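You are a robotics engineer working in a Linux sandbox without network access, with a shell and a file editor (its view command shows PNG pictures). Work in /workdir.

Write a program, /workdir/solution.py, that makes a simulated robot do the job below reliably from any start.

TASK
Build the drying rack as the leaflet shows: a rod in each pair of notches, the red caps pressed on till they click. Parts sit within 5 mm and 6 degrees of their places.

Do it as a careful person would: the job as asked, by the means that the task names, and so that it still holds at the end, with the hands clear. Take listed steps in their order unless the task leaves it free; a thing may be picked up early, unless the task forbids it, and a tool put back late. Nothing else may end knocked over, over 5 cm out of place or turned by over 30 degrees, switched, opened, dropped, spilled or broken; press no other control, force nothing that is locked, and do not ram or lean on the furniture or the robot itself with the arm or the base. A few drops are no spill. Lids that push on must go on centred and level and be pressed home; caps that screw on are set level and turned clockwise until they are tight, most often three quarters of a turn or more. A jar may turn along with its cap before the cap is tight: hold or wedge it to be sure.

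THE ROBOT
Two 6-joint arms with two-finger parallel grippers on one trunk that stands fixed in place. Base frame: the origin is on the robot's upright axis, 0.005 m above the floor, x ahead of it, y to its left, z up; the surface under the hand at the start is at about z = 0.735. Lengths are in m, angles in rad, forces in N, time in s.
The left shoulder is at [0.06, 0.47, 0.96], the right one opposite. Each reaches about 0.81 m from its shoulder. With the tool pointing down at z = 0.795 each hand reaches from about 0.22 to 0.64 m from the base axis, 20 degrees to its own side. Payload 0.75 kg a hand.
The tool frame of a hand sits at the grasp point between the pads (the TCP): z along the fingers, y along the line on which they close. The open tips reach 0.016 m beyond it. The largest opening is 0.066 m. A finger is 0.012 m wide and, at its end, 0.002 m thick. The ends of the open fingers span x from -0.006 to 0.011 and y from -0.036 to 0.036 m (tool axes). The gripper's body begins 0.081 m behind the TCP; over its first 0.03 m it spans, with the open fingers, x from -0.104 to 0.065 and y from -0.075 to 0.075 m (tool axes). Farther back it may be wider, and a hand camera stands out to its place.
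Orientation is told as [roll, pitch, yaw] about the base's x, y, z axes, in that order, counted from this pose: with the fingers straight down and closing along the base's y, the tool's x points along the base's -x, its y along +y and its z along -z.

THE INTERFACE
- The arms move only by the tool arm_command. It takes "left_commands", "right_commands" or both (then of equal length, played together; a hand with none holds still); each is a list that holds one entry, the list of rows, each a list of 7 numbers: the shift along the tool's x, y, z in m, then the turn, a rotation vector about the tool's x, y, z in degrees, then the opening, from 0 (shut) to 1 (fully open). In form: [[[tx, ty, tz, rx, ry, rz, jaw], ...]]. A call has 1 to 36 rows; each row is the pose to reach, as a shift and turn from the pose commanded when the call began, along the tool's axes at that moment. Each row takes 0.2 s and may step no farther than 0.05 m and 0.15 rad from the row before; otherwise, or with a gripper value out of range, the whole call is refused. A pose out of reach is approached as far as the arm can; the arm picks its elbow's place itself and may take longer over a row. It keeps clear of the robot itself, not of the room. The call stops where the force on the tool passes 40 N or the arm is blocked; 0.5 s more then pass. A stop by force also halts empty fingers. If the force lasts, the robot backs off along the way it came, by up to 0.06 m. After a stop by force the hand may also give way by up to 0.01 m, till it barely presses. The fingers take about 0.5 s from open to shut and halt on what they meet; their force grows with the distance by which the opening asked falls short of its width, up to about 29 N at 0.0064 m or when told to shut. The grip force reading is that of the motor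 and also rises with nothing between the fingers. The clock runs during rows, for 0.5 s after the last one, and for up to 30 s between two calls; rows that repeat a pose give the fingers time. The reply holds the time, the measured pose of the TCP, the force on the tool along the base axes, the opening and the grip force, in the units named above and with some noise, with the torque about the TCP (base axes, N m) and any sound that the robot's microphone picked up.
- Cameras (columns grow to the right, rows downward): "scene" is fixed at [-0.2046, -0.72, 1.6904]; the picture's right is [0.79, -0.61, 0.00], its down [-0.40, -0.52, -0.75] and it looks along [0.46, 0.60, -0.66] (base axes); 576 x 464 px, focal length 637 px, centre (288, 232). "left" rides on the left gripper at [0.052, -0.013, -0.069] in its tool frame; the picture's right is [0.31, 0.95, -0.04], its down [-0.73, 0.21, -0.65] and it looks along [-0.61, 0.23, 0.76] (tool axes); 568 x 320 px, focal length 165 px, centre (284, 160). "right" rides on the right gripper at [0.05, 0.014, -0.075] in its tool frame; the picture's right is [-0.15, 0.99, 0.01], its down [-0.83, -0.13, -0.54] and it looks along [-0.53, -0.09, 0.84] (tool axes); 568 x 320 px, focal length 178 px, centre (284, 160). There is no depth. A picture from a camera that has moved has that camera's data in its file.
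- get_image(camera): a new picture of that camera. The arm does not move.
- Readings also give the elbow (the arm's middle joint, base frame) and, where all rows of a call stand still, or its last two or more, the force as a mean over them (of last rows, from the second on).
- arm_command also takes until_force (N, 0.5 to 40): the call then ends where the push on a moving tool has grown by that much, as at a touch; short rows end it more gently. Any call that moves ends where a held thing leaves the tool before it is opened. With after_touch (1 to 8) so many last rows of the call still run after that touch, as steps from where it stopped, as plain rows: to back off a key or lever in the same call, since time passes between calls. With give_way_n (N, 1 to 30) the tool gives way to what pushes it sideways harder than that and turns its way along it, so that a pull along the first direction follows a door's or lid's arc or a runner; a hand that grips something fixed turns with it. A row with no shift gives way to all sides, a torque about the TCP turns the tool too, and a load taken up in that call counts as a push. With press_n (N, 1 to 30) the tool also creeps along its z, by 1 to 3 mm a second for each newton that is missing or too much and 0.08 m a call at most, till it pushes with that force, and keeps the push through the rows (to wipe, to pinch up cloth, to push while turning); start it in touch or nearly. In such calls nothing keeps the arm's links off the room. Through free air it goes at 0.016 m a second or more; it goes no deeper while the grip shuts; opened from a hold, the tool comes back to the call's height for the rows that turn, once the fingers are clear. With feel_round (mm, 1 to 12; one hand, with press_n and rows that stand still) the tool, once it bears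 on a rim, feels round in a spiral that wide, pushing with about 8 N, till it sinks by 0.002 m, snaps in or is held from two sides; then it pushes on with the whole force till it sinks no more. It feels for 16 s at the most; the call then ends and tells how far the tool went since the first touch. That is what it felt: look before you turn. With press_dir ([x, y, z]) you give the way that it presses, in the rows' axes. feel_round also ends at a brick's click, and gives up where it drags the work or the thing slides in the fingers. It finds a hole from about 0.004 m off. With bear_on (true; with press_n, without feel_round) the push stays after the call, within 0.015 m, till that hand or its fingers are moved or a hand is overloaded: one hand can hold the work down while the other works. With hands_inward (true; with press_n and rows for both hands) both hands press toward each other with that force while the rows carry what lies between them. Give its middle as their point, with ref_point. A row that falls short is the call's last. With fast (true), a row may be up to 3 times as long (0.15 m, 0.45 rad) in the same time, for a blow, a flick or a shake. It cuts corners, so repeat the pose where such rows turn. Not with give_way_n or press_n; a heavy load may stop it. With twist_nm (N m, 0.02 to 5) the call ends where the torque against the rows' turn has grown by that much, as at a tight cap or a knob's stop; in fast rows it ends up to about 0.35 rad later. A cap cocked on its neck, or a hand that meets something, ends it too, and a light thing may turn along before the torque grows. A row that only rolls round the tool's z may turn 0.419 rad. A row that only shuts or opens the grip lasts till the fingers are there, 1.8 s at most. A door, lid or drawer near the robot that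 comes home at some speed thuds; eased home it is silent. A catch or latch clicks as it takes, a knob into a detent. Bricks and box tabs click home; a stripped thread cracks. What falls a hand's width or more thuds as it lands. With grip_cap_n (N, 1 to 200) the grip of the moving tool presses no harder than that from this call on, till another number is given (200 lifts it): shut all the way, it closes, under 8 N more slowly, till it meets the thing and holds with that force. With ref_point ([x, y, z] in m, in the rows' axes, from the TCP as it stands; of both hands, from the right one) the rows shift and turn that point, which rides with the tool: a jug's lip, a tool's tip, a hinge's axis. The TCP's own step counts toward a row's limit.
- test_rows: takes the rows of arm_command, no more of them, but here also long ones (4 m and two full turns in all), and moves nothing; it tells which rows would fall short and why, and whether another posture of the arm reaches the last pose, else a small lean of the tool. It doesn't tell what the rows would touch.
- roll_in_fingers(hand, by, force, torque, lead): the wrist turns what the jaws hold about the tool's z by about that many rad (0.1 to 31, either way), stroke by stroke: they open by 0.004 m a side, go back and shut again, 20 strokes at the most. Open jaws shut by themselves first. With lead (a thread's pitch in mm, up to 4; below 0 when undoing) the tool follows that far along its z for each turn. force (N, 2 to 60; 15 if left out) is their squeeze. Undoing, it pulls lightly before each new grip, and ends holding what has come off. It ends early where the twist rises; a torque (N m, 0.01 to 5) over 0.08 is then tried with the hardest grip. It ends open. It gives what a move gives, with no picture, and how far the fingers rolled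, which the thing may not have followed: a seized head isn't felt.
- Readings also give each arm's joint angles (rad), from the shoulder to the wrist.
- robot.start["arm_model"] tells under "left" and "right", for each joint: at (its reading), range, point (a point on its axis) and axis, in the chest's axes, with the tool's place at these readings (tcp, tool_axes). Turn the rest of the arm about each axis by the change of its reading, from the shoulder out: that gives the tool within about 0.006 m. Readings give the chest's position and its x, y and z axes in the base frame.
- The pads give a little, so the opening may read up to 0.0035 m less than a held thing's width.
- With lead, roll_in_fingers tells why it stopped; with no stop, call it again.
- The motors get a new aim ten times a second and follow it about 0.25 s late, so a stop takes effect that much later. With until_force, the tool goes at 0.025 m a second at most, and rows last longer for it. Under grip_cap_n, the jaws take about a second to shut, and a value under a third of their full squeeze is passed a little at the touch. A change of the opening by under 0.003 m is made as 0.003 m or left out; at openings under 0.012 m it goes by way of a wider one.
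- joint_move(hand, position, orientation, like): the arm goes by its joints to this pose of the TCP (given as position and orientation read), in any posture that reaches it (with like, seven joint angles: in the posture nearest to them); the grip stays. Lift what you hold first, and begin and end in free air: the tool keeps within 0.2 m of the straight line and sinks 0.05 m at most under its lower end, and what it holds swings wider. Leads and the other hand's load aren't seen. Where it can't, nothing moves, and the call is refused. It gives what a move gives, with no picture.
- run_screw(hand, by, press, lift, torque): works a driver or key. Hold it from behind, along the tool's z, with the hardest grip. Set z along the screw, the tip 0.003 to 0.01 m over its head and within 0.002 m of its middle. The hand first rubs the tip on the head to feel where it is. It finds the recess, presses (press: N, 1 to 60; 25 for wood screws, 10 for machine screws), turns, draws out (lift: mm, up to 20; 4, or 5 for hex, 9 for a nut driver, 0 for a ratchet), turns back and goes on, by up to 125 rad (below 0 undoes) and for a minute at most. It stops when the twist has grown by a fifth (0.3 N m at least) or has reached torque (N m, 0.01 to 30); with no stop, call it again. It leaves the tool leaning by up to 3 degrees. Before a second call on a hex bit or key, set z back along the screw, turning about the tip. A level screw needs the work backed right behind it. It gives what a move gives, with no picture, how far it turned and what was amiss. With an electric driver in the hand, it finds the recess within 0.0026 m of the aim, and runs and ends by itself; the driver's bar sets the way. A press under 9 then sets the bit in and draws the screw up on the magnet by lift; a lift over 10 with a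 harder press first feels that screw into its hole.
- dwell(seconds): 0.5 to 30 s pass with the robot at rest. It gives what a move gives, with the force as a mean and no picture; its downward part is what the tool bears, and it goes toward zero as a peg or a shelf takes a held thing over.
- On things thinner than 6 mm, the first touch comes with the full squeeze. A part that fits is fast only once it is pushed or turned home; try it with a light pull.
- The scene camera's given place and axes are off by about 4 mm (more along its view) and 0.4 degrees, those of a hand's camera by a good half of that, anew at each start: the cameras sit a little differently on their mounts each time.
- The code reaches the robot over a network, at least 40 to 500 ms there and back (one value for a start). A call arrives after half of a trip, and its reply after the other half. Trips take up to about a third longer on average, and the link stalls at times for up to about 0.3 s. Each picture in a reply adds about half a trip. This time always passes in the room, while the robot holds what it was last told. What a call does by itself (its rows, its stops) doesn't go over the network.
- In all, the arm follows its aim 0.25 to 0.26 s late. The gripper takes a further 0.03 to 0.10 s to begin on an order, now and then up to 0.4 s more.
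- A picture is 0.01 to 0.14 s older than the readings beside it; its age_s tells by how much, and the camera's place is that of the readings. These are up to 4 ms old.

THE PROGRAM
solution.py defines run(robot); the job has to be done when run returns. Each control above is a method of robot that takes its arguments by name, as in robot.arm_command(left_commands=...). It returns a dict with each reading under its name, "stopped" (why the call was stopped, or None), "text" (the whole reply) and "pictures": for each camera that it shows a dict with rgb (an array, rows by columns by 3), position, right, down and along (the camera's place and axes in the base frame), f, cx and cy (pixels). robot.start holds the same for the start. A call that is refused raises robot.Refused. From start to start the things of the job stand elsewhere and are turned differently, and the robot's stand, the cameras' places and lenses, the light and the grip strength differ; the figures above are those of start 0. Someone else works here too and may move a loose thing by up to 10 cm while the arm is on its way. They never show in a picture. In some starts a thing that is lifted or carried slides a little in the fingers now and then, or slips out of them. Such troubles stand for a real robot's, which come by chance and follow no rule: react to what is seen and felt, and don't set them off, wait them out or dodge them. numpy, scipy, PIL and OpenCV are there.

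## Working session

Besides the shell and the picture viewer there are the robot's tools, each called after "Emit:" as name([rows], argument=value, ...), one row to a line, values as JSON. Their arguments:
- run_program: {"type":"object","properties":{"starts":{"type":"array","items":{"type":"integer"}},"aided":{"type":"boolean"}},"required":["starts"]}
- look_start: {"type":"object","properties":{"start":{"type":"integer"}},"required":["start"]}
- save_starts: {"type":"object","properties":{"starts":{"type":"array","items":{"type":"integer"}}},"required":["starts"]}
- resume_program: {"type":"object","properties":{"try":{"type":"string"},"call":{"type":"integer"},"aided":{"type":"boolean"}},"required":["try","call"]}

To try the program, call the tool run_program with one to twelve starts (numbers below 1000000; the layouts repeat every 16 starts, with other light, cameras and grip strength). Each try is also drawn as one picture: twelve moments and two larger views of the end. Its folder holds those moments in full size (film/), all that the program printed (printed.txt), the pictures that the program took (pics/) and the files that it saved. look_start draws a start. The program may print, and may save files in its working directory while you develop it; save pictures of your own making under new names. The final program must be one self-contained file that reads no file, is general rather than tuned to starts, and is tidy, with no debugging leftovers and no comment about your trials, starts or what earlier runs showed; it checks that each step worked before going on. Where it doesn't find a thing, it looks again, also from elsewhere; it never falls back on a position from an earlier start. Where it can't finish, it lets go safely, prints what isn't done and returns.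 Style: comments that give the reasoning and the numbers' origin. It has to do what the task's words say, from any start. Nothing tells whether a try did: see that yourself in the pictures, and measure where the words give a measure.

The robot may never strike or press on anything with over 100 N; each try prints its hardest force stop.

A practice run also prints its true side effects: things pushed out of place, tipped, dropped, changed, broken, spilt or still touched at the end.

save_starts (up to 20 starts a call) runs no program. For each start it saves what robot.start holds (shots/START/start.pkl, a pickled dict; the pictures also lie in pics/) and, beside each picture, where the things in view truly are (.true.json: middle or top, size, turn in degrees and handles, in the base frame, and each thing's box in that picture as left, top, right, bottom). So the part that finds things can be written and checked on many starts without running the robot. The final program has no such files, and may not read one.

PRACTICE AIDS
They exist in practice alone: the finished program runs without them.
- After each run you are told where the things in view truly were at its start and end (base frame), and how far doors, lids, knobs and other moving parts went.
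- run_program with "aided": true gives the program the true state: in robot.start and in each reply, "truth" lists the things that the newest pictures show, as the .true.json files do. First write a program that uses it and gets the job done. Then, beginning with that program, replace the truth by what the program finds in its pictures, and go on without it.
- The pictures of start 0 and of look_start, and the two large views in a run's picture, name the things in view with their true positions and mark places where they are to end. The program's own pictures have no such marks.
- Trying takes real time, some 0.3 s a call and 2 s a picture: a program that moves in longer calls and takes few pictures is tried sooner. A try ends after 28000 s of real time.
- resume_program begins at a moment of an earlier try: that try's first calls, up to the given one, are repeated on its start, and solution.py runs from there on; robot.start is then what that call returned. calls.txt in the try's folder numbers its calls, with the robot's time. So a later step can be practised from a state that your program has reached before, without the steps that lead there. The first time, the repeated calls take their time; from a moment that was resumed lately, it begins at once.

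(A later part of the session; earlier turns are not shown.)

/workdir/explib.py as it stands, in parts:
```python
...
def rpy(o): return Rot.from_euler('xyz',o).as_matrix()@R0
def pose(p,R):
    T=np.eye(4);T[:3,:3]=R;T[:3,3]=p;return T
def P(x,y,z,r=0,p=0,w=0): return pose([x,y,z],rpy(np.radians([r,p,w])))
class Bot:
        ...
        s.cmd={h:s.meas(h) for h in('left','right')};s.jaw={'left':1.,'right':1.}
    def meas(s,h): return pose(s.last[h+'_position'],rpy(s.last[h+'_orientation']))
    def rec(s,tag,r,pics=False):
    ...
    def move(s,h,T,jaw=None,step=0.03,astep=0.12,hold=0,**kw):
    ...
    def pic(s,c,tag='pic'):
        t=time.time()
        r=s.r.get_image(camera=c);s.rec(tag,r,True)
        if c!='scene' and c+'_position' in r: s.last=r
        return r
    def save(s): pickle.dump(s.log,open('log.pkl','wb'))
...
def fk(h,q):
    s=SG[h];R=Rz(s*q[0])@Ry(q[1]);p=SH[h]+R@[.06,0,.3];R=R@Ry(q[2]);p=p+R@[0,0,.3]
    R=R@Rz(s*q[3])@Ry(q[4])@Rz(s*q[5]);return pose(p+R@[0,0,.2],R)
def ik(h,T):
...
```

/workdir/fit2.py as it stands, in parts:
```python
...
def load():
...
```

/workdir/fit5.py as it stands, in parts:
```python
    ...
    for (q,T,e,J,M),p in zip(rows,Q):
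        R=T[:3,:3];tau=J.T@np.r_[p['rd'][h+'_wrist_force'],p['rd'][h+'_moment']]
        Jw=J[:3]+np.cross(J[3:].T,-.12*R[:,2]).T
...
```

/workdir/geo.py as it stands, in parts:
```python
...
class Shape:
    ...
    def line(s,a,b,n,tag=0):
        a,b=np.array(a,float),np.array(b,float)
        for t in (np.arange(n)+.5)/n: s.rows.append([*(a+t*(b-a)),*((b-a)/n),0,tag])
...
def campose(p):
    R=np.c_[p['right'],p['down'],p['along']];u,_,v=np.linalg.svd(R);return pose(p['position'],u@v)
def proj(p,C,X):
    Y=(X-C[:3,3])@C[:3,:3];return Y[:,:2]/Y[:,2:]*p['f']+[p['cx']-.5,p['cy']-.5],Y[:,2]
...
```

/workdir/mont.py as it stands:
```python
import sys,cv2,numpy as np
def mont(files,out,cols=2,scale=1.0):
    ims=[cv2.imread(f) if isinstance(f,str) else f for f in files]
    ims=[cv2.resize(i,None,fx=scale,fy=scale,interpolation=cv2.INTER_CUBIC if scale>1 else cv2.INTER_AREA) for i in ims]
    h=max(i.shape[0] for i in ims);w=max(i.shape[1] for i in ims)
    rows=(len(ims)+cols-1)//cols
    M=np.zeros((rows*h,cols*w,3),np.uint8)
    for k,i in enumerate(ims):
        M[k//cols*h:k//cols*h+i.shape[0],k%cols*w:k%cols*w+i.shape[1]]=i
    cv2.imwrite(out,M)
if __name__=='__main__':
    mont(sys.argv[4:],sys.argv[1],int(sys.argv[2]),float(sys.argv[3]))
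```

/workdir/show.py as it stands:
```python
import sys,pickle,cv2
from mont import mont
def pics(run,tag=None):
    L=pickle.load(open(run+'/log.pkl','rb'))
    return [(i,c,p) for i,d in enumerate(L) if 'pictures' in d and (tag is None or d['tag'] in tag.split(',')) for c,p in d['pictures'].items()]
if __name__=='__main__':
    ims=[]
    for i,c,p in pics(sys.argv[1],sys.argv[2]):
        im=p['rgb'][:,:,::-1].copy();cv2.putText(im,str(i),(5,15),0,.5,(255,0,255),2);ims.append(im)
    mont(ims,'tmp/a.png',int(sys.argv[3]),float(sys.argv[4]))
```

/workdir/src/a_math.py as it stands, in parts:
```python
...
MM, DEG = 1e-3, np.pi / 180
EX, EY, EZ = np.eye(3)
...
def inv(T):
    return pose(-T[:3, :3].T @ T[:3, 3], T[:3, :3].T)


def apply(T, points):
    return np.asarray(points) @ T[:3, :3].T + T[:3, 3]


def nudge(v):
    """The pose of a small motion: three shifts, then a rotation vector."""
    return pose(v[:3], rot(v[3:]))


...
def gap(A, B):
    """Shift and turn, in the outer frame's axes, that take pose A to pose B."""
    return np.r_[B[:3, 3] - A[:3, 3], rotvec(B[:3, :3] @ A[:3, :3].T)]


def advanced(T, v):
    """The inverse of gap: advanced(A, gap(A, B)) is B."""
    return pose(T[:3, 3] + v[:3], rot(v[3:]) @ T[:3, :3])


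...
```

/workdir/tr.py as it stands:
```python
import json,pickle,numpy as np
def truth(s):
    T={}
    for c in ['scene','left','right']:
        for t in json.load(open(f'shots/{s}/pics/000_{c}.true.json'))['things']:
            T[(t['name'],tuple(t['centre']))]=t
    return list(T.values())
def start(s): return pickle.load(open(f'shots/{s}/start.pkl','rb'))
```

```bash
cd /workdir
cat > exp5.py <<'E'
def run(robot):
    b=Bot(robot)
    def mv(T,**kw):
        r=b.move('right',T,**kw)
        if r['stopped'] and 'measured one' in r['stopped']: b.cmd['right']=b.meas('right')
        return r
    b.move('left',P(.35,.40,1.0))
    mv(P(.3365,-.48,.85,0,0,88),jaw=.6)
    mv(P(.3345,-.48,.772,0,0,89));b.pic('right','rail')
    mv(b.cmd['right'],jaw=0,hold=3);b.pic('right','rail')
    mv(P(.3345,-.48,.85,0,0,89));b.pic('right','rail')
    mv(P(.4,-.4,.9,0,0,20));b.pic('right','rail')
    robot.dwell(seconds=10);b.pic('right','rail')
    mv(P(.3345,-.48,.85,0,0,89));b.pic('right','rail')
    mv(P(.3345,-.48,.75,0,0,89),until_force=5);b.pic('right','rail')
    mv(b.cmd['right'],jaw=.6,hold=3)
    mv(P(.3345,-.48,.87,0,0,89))
    C=np.array([0.481,-0.098,0.77])
    a=np.radians(-97);u=np.array([np.cos(a),np.sin(a)]);v=np.array([-u[1],u[0]]);k=.307/.29
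    S=C[:2]+k*(.125*u-.082*v)+[.001,-.006]
    mv(P(*S,.87,0,0,90),jaw=.8)
    mv(P(*S,.783,0,0,90))
    mv(b.cmd['right'],jaw=0,hold=3);b.pic('right','sock')
    for z in(.79,.795,.80,.805): mv(P(*S,z,0,0,90))
    for i in range(1,6): mv(P(S[0]+.02*i,S[1],.805,0,0,90+3*i),step=.005)
    b.pic('right','sock')
    mv(P(S[0]+.1,S[1],.79,0,0,105))
    mv(b.cmd['right'],jaw=.8,hold=3)
    mv(P(S[0]+.1,S[1],.89,0,0,100))
    b.save()
E
cat explib.py exp5.py > solution.py
cat > grip.py <<'E'
from geo import *
from show import pics,mont
import pickle,explib as X
L=pickle.load(open('runs/005_start3/log.pkl','rb'))
cal=dict(right=[0.6,-0.19,0.16,-0.23,-2.04,0.83,-0.54,0.49,0.2,-0.05,0.23,1.06,-4.49,-3.35,0.19,-1.1],left=[-0.03,-0.06,-0.38,0.89,-0.31,-1.36,0.11,-1.31,-0.39,-0.12,0.11,1.39,-1.44,1.45,-1.19,1.08])
def true(h,rd):
    T=pose(rd[h+'_position'],X.rpy(rd[h+'_orientation']));c=np.array(cal[h]);U=X.fk(h,X.ik(h,T)+c[:6]*DEG)@nudge(np.r_[0,0,0,0,0,c[11]*DEG])
    U=advanced(U,np.r_[c[12:15]*MM,0,0,0]+c[15]*np.r_[np.cross(EZ,T[:3,3]-[.48,-.1,0]),EZ]*DEG*.3)
    return T,U,nudge(np.r_[c[6:9]*3*MM,c[9:11]*DEG,0])
ims=[]
for n,(i,c,p) in enumerate(pics('runs/005_start3','grip')):
    if n in(1,3,6): continue
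    rd=L[i-1];Tl,Ul,N=true('left',rd);Tr,Ur,_=true('right',rd);C=Ul@N@inv(Tl)@campose(p)
    cl=apply(inv(Ur),C[:3,3]);ax=int(abs(cl[0])>abs(cl[1]));print(np.round(cl*1e3),ax)
    a,z=np.meshgrid(np.arange(-130,100,.4),np.arange(-230,30,.4));W=np.zeros(a.shape+(3,));W[...,ax]=a;W[...,2]=z
    uv=proj(p,C,apply(Ur,W.reshape(-1,3)*MM))[0].reshape(a.shape+(2,)).astype(np.float32)
    im=(255*(cv2.remap(p['rgb'],uv[...,0],uv[...,1],cv2.INTER_CUBIC)[...,::-1]/255)**.6).astype(np.uint8).copy()
    for x in range(-120,100,20): cv2.line(im,(int((x+130)/.4),0),(int((x+130)/.4),999),(255,0,255),1);cv2.putText(im,str(x),(int((x+130)/.4),12),0,.4,(0,0,255))
    for x in range(-220,30,20): cv2.line(im,(0,int((x+230)/.4)),(999,int((x+230)/.4)),(255,0,255),1);cv2.putText(im,str(x),(0,int((x+230)/.4)),0,.4,(0,0,255))
    ims.append(im)
mont(ims,'tmp/b.png',4,.85)
E
python3 grip.py
```

```text
[-203.   17.   -6.] 1
[ 15. 203.  -6.] 0
[203. -14.  -7.] 1
[172. -14.  15.] 1
```

Emit:
run_program(starts=[3], aided=true)

```text
start 3: the program ran to its end; ended at 67 s after 35 calls; force stops 0; side effects: none; picture: runs/007_start3/film.png
truly, at the start (base frame, m): drying rack base middle [0.481, -0.098, 0.772], turned -97.0 degrees; wooden rack post middle [0.631, -0.426, 0.769], turned 174.0 degrees; wooden rack post middle [0.591, -0.422, 0.769], turned 174.0 degrees; wooden rack post middle [0.551, -0.417, 0.769], turned 174.0 degrees; wooden rack post middle [0.511, -0.413, 0.769], turned 174.0 degrees; teal notched rail middle [0.467, -0.405, 0.765], turned 174.0 degrees; teal notched rail middle [0.424, -0.4, 0.765], turned -6.0 degrees; wooden drying rod middle [0.536, 0.343, 0.768], turned 86.0 degrees; wooden drying rod middle [0.534, 0.309, 0.768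], turned -94.0 degrees; wooden drying rod middle [0.532, 0.275, 0.768], turned -94.0 degrees; wooden drying rod middle [0.529, 0.241, 0.768], turned -94.0 degrees; yellow notched rail middle [0.337, -0.403, 0.765], turned 178.0 degrees; yellow notched rail middle [0.38, -0.404, 0.765], turned -4.0 degrees; wooden drying rod middle [0.527, 0.208, 0.768], turned -94.0 degrees; wooden drying rod middle [0.525, 0.174, 0.768], turned -94.0 degrees; wooden drying rod middle [0.522, 0.14, 0.768], turned -94.0 degrees
truly, at the end (base frame, m): drying rack base middle [0.514, -0.102, 0.772], turned -85.0 degrees; wooden rack post middle [0.631, -0.426, 0.769], turned 174.0 degrees; wooden rack post middle [0.591, -0.422, 0.769], turned 174.0 degrees; wooden rack post middle [0.551, -0.417, 0.769], turned 174.0 degrees; wooden rack post middle [0.511, -0.413, 0.769], turned 174.0 degrees; teal notched rail middle [0.467, -0.405, 0.765], turned 174.0 degrees; teal notched rail middle [0.424, -0.4, 0.765], turned -6.0 degrees; wooden drying rod middle [0.536, 0.343, 0.768], turned 86.0 degrees; wooden drying rod middle [0.534, 0.309, 0.768], turned -94.0 degrees; wooden drying rod middle [0.532, 0.275, 0.768], turned -94.0 degrees; wooden drying rod middle [0.529, 0.241, 0.768], turned -94.0 degrees; yellow notched rail middle [0.34, -0.402, 0.765], turned 178.0 degrees; yellow notched rail middle [0.381, -0.403, 0.765], turned -3.0 degrees; wooden drying rod middle [0.527, 0.208, 0.768], turned -94.0 degrees; wooden drying rod middle [0.525, 0.174, 0.768], turned -94.0 degrees; wooden drying rod middle [0.522, 0.14, 0.768], turned -94.0 degrees

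right t 13.0 wall 2.8 err mm [-2.3  1.3 -4.3] deg [ 0.53  0.91 -0.07] F [0.8, -0.5, -2.8] open 0.0228 None
right t 16.6 wall 3.2 err mm [-1.  -0.7  0.3] deg [ 0.06 -0.16  0.11] F [-3.3, -0.8, -0.7] open 0.0228 None
right t 31.7 wall 2.9 err mm [ 1.6  2.7 -1.9] deg [ 0.13  0.63 -0.31] F [3.0, 0.6, -1.6] open 0.0224 None
right t 36.8 wall 5.0 err mm [ 2.2  2.  24.3] deg [ 0.11 -0.46 -0.19] F [1.4, 0.5, 2.8] open 0.0224 stopped in row 4 (right hand): the force on the tool changed by as much as was asked; the commanded pose now lies on the row's line, as far along as the tool got
right t 39.6 wall 4.0 err mm [ 2.1  1.9 24.4] deg [ 0.11 -0.46 -0.19] F [-0.2, -1.3, 0.4] open 0.0394 None
right t 41.4 wall 1.8 err mm [-2.2  1.5 19.8] deg [ 0.42  0.79 -0.07] F [0.2, -0.7, -2.1] open 0.0394 None
right t 44.0 wall 1.6 err mm [-2.4 -0.8 23.3] deg [-0.11 -0.4   0.01] F [-2.1, -0.9, -0.9] open 0.0527 None
right t 45.5 wall 1.0 err mm [ 2.8  3.2 26.9] deg [ 0.   -0.63  0.01] F [0.3, 0.6, 1.4] open 0.0527 None
right t 47.4 wall 1.8 err mm [ 1.1  3.1 25.8] deg [ 0.   -0.29  0.01] F [-1.5, 0.5, 9.5] open 0.0265 None
right t 49.0 wall 1.5 err mm [ 0.9  3.1 18.7] deg [-0.   -0.29 -0.1 ] F [3.3, 4.7, -1.1] open 0.0265 None
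right t 50.1 wall 1.6 err mm [-0.2  1.2 14.1] deg [-0.4   0.17 -0.1 ] F [5.1, 5.4, -8.2] open 0.0269 None
right t 51.1 wall 1.7 err mm [-2.1 -1.  10.5] deg [-0.91  0.8  -0.28] F [3.9, 3.3, -10.6] open 0.0269 None
right t 52.2 wall 1.4 err mm [-2.7 -2.   9.2] deg [-0.97  0.92 -0.4 ] F [4.6, 4.3, -10.7] open 0.0265 None
right t 54.1 wall 2.3 err mm [ -3.2 -10.4  17.6] deg [-1.47  1.15 -2.2 ] F [-5.8, -6.3, -6.2] open 0.0262 None
right t 55.8 wall 2.2 err mm [ -3.7 -11.4  16.6] deg [-1.42  1.14 -2.11] F [-4.9, -6.9, -5.7] open 0.0262 None
right t 57.4 wall 2.0 err mm [ -2.5 -12.2  16.8] deg [-1.37  1.14 -2.18] F [-5.4, -5.3, -7.1] open 0.0262 None
right t 59.6 wall 2.1 err mm [-2.2 -1.1 23.6] deg [-0.37 -0.19 -0.53] F [-0.4, -0.3, -0.7] open 0.0 stopped in row 5 (right hand): the held thing left the tool; the commanded pose is now the measured one
right t 61.9 wall 1.4 err mm [-3.4 -0.1  2.5] deg [-0.03  0.11  0.08] F [-3.3, -1.5, -0.2] open 0.0 None
right t 63.4 wall 0.7 err mm [-1.3  1.2  3.8] deg [ 0.13 -0.26  0.14] F [-0.8, -1.1, 0.1] open 0.0 None
right t 65.5 wall 1.8 err mm [8.7 2.9 8.2] deg [ 0.92 -1.89 -0.1 ] F [6.9, 3.9, 3.0] open 0.0517 None
right t 67.3 wall 1.5 err mm [ -2.6  -2.6 -14.3] deg [-0.61  1.11  0.38] F [-0.3, 0.3, -1.6] open 0.053 None
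```

View /workdir/tmp/b.png

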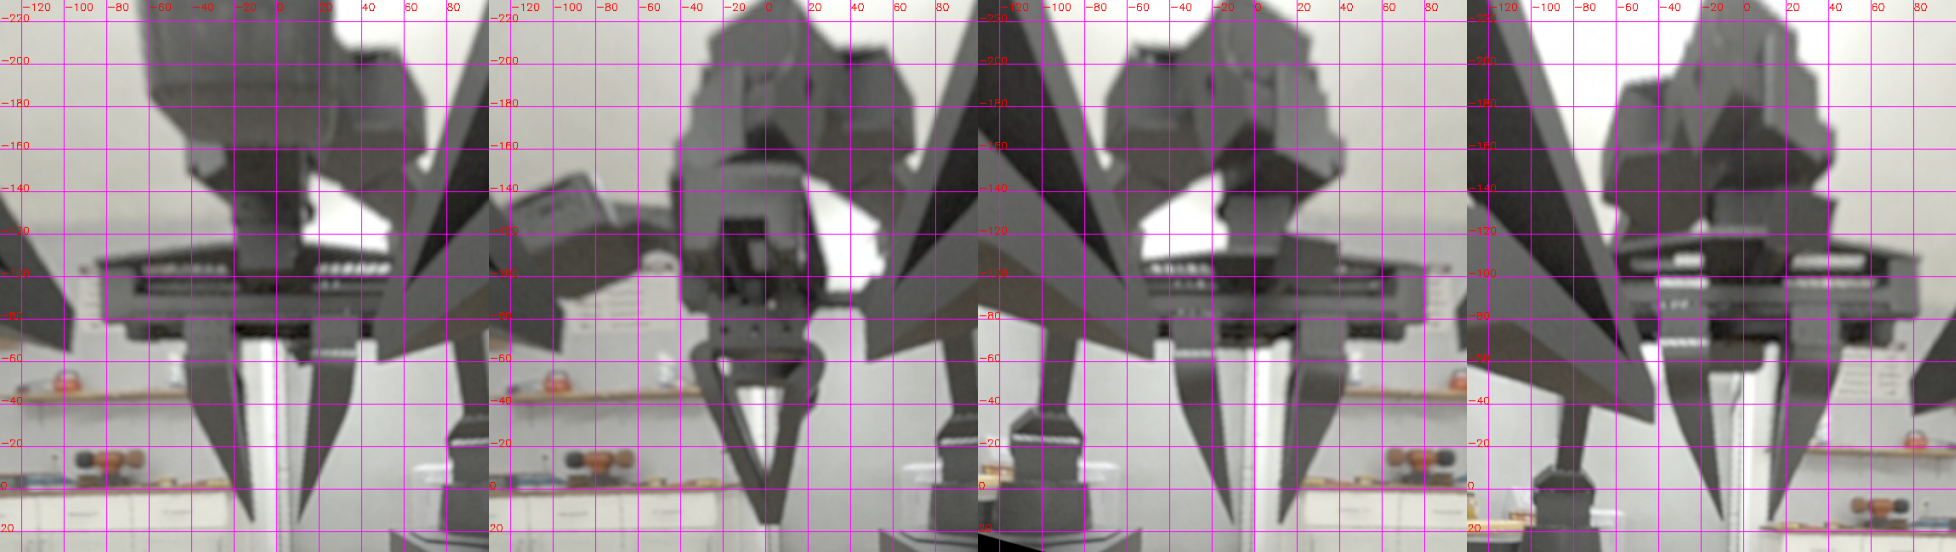

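```bash
cd /workdir; python3 show.py runs/007_start3 rail 4 .8; head -4 runs/007_start3/printed.txt | cut -c1-200
```

```text
left t 3.5 wall 2.0 err mm [ 3.6 -2.5 -3.9] deg [-0.8   0.11  0.12] F [2.5, 0.1, -0.2] open 0.066 None
right t 7.0 wall 1.9 err mm [4.4 4.3 5. ] deg [ 0.09 -0.69  0.01] F [0.0, 0.9, 1.1] open 0.0401 None
right t 8.4 wall 1.2 err mm [4.9 1.4 3.3] deg [ 0.5  -0.81 -0.2 ] F [0.0, -0.2, 1.2] open 0.0401 None
right t 10.9 wall 3.6 err mm [4.7 1.6 2.7] deg [ 0.5  -0.7  -0.19] F [-0.1, -0.8, 2.8] open 0.0228 None
```

View /workdir/tmp/a.png

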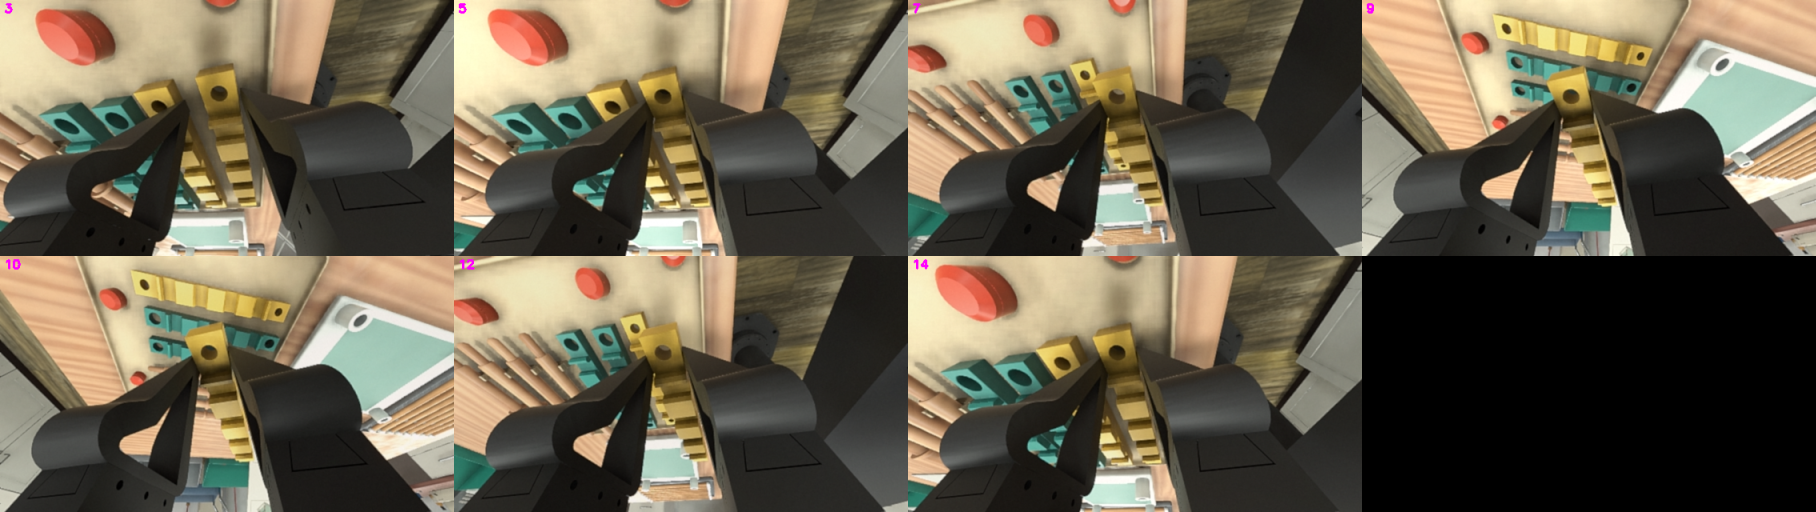

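```bash
cd /workdir
cat > st.py <<'E'
from geo import *
import pickle,explib as X
from tr import *
from mont import mont
np.set_printoptions(precision=2,suppress=True,linewidth=200)
L=pickle.load(open('runs/004_start3/log.pkl','rb'))[:138]+pickle.load(open('runs/005_start3/log.pkl','rb'))[:91]
A=[];B=[];G=[]
for d in L:
    if 't' not in d: continue
    h='right';T=pose(d[h+'_position'],X.rpy(d[h+'_orientation']));q=X.ik(h,T);qc=X.ik(h,d['cmd'][h])
    if q is None or qc is None or q[4]<.4: continue
    J=np.stack([gap(X.fk(h,q),X.fk(h,q+e*1e-5))*1e5 for e in np.eye(6)],1)
    A.append(q-qc);B.append(J.T@np.r_[d[h+'_wrist_force'],d[h+'_moment']]);G.append(J[2,1])
A=np.array(A);B=np.array(B);G=np.array(G)
for i in range(6):
    M=np.c_[A[:,i],np.ones(len(A))];c=np.linalg.lstsq(M,B[:,i],rcond=None)[0];print(i,c,np.std(B[:,i]-M@c),np.std(B[:,i]),np.percentile(A[:,i]/DEG,[2,15,50,85,98]))
print(A[-2:]/DEG,B[-2:])
ims=[]
for s in [16,1,2,3,4,5,6,7,8,9,10,11,12,13,14,15]:
    p=start(s)['pictures']['scene'];z=truth(s)[0]['foot_top_z'][0]
    y,x=np.meshgrid(np.arange(.8,-.8,-.0035),np.arange(1.0,0.05,-.0035));W=np.stack([x,y,0*x+z],-1)
    uv=proj(p,campose(p),W.reshape(-1,3))[0].reshape(x.shape+(2,)).astype(np.float32)
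    im=cv2.remap(p['rgb'],uv[...,0],uv[...,1],cv2.INTER_LINEAR)[...,::-1].copy()
    for sy in(-.47,.47): cv2.circle(im,(int((.8-sy)/.0035),int(.94/.0035)),int(.62/.0035),(255,0,255))
    c=np.array(p['position']);Q=np.array([[.21,.6,.833],[.21,-.6,.833]]);Q=c+(Q-c)*(z-c[2])/(.833-c[2])
    cv2.line(im,*[(int((.8-a[1])/.0035),int((1-a[0])/.0035)) for a in Q],(0,0,255))
    cv2.putText(im,str(s),(5,15),0,.5,(255,0,255),2);ims.append(im)
mont(ims,'tmp/a.png',4)
E
python3 st.py
```

```text
0 [25.69  0.02] 0.2462448472205883 0.2633444871002076 [-0.37 -0.12  0.02  0.2   0.37]
1 [7.05 0.05] 0.46928210959330613 0.47607024799560066 [-0.63 -0.25  0.51  1.35  1.6 ]
2 [70.82  0.09] 0.6406199575081353 0.877197607473887 [-0.84 -0.55 -0.07  0.42  1.  ]
3 [1.29 0.02] 0.1136724385455726 0.11413105034698325 [-0.73 -0.55 -0.15  0.54  0.77]
4 [-3.85  0.01] 0.56190096143483 0.5622471548076897 [-0.41 -0.13  0.09  0.45  0.75]
5 [0.86 0.  ] 0.029134247213365043 0.029603655760546983 [-0.78 -0.19  0.04  0.34  0.67]
[[ 0.02 -0.31 -0.27 -0.36  0.63  0.38]
 [ 1.57 -0.63  1.58  0.34  1.17  1.42]] [[ 0.3  -4.08 -1.54  0.3   0.63  0.06]
 [ 1.58 -1.15  4.84  0.76  3.51  0.2 ]]
```

View /workdir/tmp/a.png

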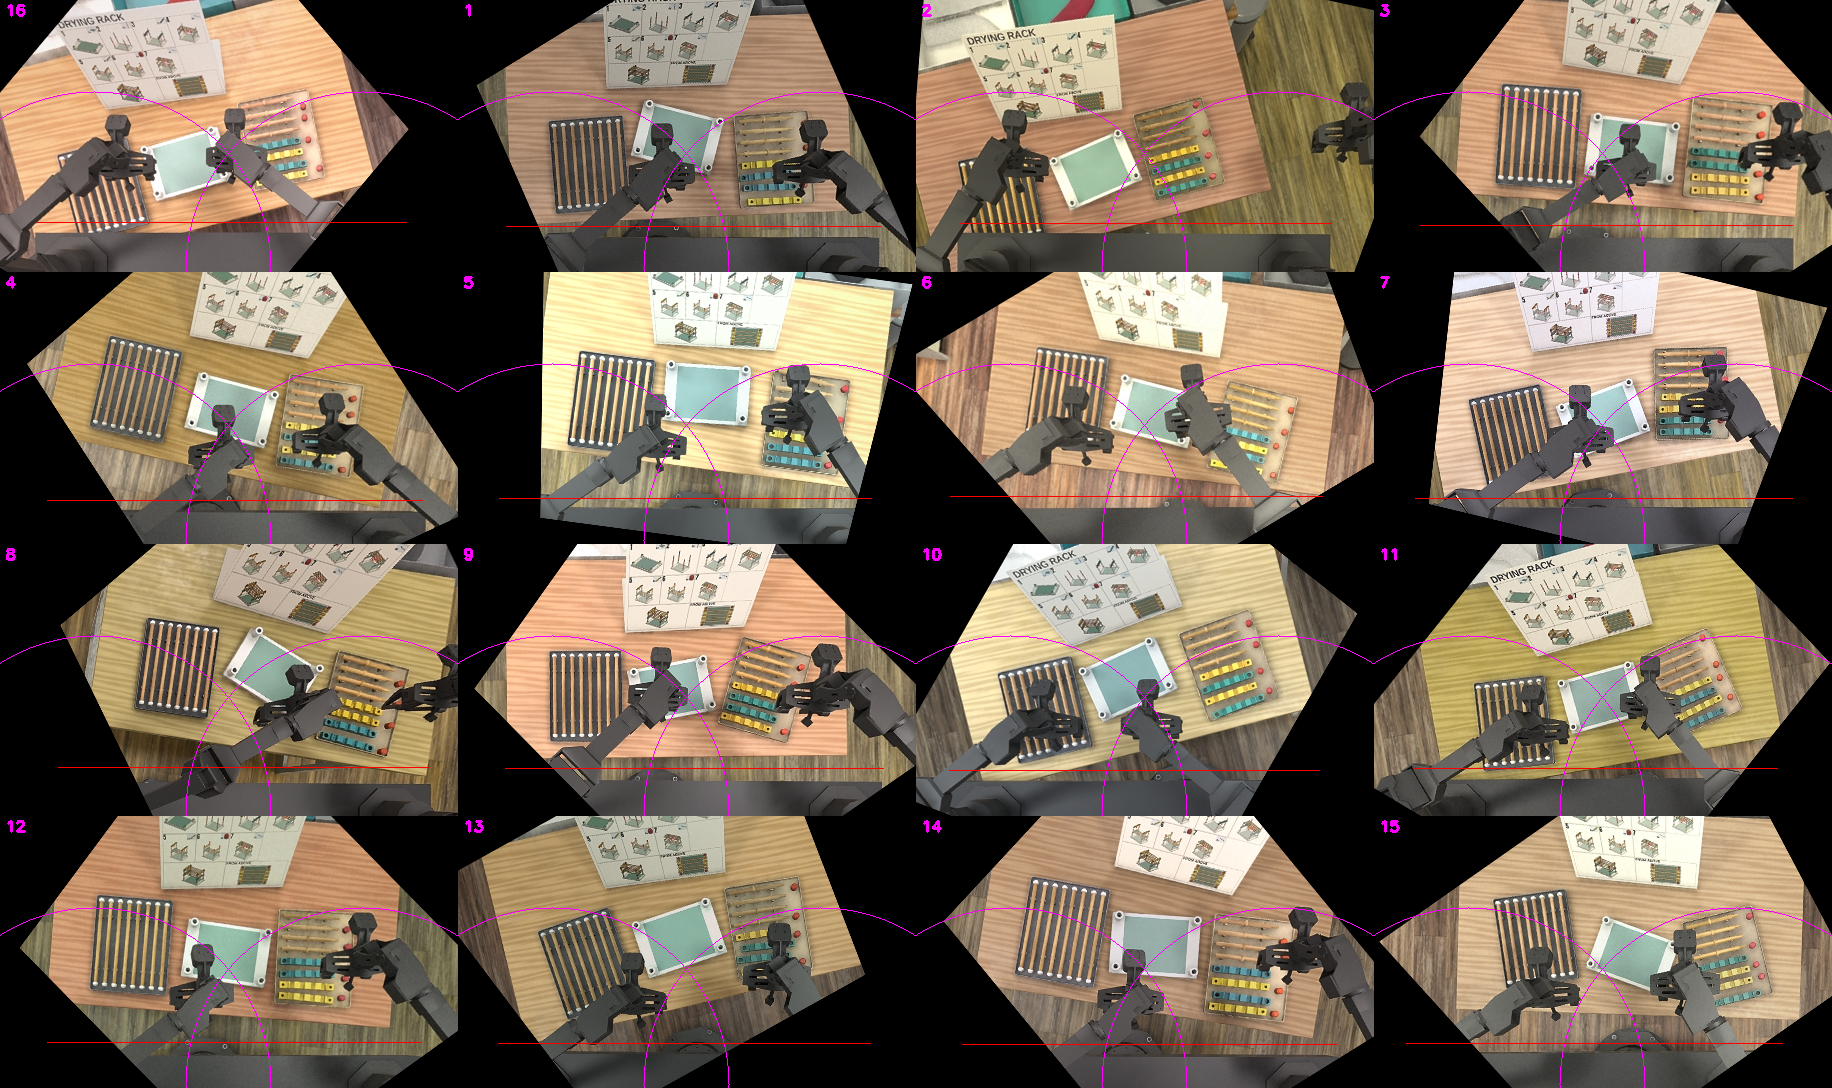

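```bash
cd /workdir && ls && cat src/a_math.py && cat explib.py && cat tr.py mont.py show.py
```

```text
exp1.py
exp2.py
exp3.py
exp4.py
exp5.py
explib.py
fit1.py
fit2.py
fit3.py
fit4.py
fit5.py
geo.py
grip.py
mont.py
pics
runs
shots
show.py
solution.py
src
st.py
start0
tmp
tr.py
zoom.py
import itertools

import cv2
import numpy as np
from scipy.spatial import ConvexHull
from scipy.spatial.transform import Rotation

MM, DEG = 1e-3, np.pi / 180
EX, EY, EZ = np.eye(3)
HANDS = ("left", "right")
OTHER = {"left": "right", "right": "left"}


# ---------------------------------------------------------------- geometry

def norm(v):
    return np.sqrt(np.sum(np.square(v), axis=-1))


def unit(v):
    return np.asarray(v) / np.maximum(norm(v), 1e-12)[..., None]


def wrap(angle, period=2 * np.pi):
    return (angle + period / 2) % period - period / 2


def rot(vector):
    return cv2.Rodrigues(np.array(vector, float))[0]


def rotvec(R):
    return Rotation.from_matrix(R).as_rotvec()


def pose(p=(0, 0, 0), R=np.eye(3)):
    T = np.eye(4)
    T[:3, :3], T[:3, 3] = R, p
    return T


def inv(T):
    return pose(-T[:3, :3].T @ T[:3, 3], T[:3, :3].T)


def apply(T, points):
    return np.asarray(points) @ T[:3, :3].T + T[:3, 3]


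def nudge(v):
    """The pose of a small motion: three shifts, then a rotation vector."""
    return pose(v[:3], rot(v[3:]))


def shifted(T, by):
    return pose(T[:3, 3] + by, T[:3, :3])


def gap(A, B):
    """Shift and turn, in the outer frame's axes, that take pose A to pose B."""
    return np.r_[B[:3, 3] - A[:3, 3], rotvec(B[:3, :3] @ A[:3, :3].T)]


def advanced(T, v):
    """The inverse of gap: advanced(A, gap(A, B)) is B."""
    return pose(T[:3, 3] + v[:3], rot(v[3:]) @ T[:3, :3])


def heading(v):
    return np.arctan2(v[1], v[0])


def swing(a, b):
    """The smallest rotation that takes direction a to direction b."""
    axis = np.cross(a, b)
    return rot(unit(axis) * np.arctan2(norm(axis), np.dot(a, b)))
import numpy as np, pickle, time, cv2
from scipy.spatial.transform import Rotation as Rot
R0=np.diag([-1.,1,-1])
def rpy(o): return Rot.from_euler('xyz',o).as_matrix()@R0
def pose(p,R):
    T=np.eye(4);T[:3,:3]=R;T[:3,3]=p;return T
def P(x,y,z,r=0,p=0,w=0): return pose([x,y,z],rpy(np.radians([r,p,w])))
class Bot:
    def __init__(s,robot):
        s.r=robot;s.last=robot.start;s.log=[]
        s.cmd={h:s.meas(h) for h in('left','right')};s.jaw={'left':1.,'right':1.}
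    def meas(s,h): return pose(s.last[h+'_position'],rpy(s.last[h+'_orientation']))
    def rec(s,tag,r,pics=False):
        d={k:r[k] for k in r.keys() if k!='pictures'}
        if pics: d['pictures']={c:{k:v[k] for k in v.keys()} for c,v in r['pictures'].items()}
        d['tag']=tag;d['cmd']={h:T.copy() for h,T in s.cmd.items()}
        s.log.append(d)
    def move(s,h,T,jaw=None,step=0.03,astep=0.12,hold=0,**kw):
        if jaw is not None: s.jaw[h]=jaw
        D=np.linalg.inv(s.cmd[h])@T
        rv=Rot.from_matrix(D[:3,:3]).as_rotvec()
        n=int(max(1,np.ceil(np.linalg.norm(D[:3,3])/step),np.ceil(np.linalg.norm(rv)/astep)))
        rows=[[*map(float,D[:3,3]*i/n),*map(float,np.degrees(rv)*i/n),float(s.jaw[h])] for i in list(range(1,n+1))+[n]*hold]
        t=time.time()
        r=s.r.arm_command(**{h+'_commands':[rows]},**kw)
        s.last=r;s.cmd[h]=T.copy();s.rec('move',r)
        M=s.meas(h)
        print(h,'t',r['t'],'wall %.1f'%(time.time()-t),'err mm',np.round((M[:3,3]-T[:3,3])*1e3,1),'deg',np.round(np.degrees(Rot.from_matrix(M[:3,:3]@T[:3,:3].T).as_rotvec()),2),'F',r[h+'_wrist_force'],'open',r[h+'_opening'],r['stopped'])
        return r
    def pic(s,c,tag='pic'):
        t=time.time()
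        r=s.r.get_image(camera=c);s.rec(tag,r,True)
        if c!='scene' and c+'_position' in r: s.last=r
        return r
    def save(s): pickle.dump(s.log,open('log.pkl','wb'))
SH={'left':np.array([.06,.47,.96]),'right':np.array([.06,-.47,.96])}
SG={'left':-1,'right':1}
def Rz(a): c,s=np.cos(a),np.sin(a);return np.array([[c,-s,0],[s,c,0],[0,0,1]])
def Ry(a): c,s=np.cos(a),np.sin(a);return np.array([[c,0,s],[0,1,0],[-s,0,c]])
def fk(h,q):
    s=SG[h];R=Rz(s*q[0])@Ry(q[1]);p=SH[h]+R@[.06,0,.3];R=R@Ry(q[2]);p=p+R@[0,0,.3]
    R=R@Rz(s*q[3])@Ry(q[4])@Rz(s*q[5]);return pose(p+R@[0,0,.2],R)
def ik(h,T):
    s=SG[h];w=T[:3,3]-.2*T[:3,2]-SH[h];d=np.linalg.norm(w);L=np.hypot(.06,.3);o=np.arctan2(.06,.3)
    if d>.595: return None
    a=np.arctan2(w[1],w[0]);e=np.arccos((d*d-L*L-.09)/(.6*L))
    q2=np.arctan2(np.hypot(*w[:2]),w[2])-np.arctan2(.3*np.sin(e),L+.3*np.cos(e))-o;q3=e+o
    M=(Rz(a)@Ry(q2+q3)).T@T[:3,:3]
    q=np.array([s*a,q2,q3,s*np.arctan2(M[1,2],M[0,2]),np.arccos(M[2,2]),s*np.arctan2(M[2,1],-M[2,0])])
    if q[1]>1.2 or q[4]>2.15 or abs(q[5])>3: return None
    return q
import json,pickle,numpy as np
def truth(s):
    T={}
    for c in ['scene','left','right']:
        for t in json.load(open(f'shots/{s}/pics/000_{c}.true.json'))['things']:
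            T[(t['name'],tuple(t['centre']))]=t
    return list(T.values())
def start(s): return pickle.load(open(f'shots/{s}/start.pkl','rb'))
import sys,cv2,numpy as np
def mont(files,out,cols=2,scale=1.0):
    ims=[cv2.imread(f) if isinstance(f,str) else f for f in files]
    ims=[cv2.resize(i,None,fx=scale,fy=scale,interpolation=cv2.INTER_CUBIC if scale>1 else cv2.INTER_AREA) for i in ims]
    h=max(i.shape[0] for i in ims);w=max(i.shape[1] for i in ims)
    rows=(len(ims)+cols-1)//cols
    M=np.zeros((rows*h,cols*w,3),np.uint8)
    for k,i in enumerate(ims):
        M[k//cols*h:k//cols*h+i.shape[0],k%cols*w:k%cols*w+i.shape[1]]=i
    cv2.imwrite(out,M)
if __name__=='__main__':
    mont(sys.argv[4:],sys.argv[1],int(sys.argv[2]),float(sys.argv[3]))
import sys,pickle,cv2
from mont import mont
def pics(run,tag=None):
    L=pickle.load(open(run+'/log.pkl','rb'))
    return [(i,c,p) for i,d in enumerate(L) if 'pictures' in d and (tag is None or d['tag'] in tag.split(',')) for c,p in d['pictures'].items()]
if __name__=='__main__':
    ims=[]
    for i,c,p in pics(sys.argv[1],sys.argv[2]):
        im=p['rgb'][:,:,::-1].copy();cv2.putText(im,str(i),(5,15),0,.5,(255,0,255),2);ims.append(im)
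    mont(ims,'tmp/a.png',int(sys.argv[3]),float(sys.argv[4]))
```

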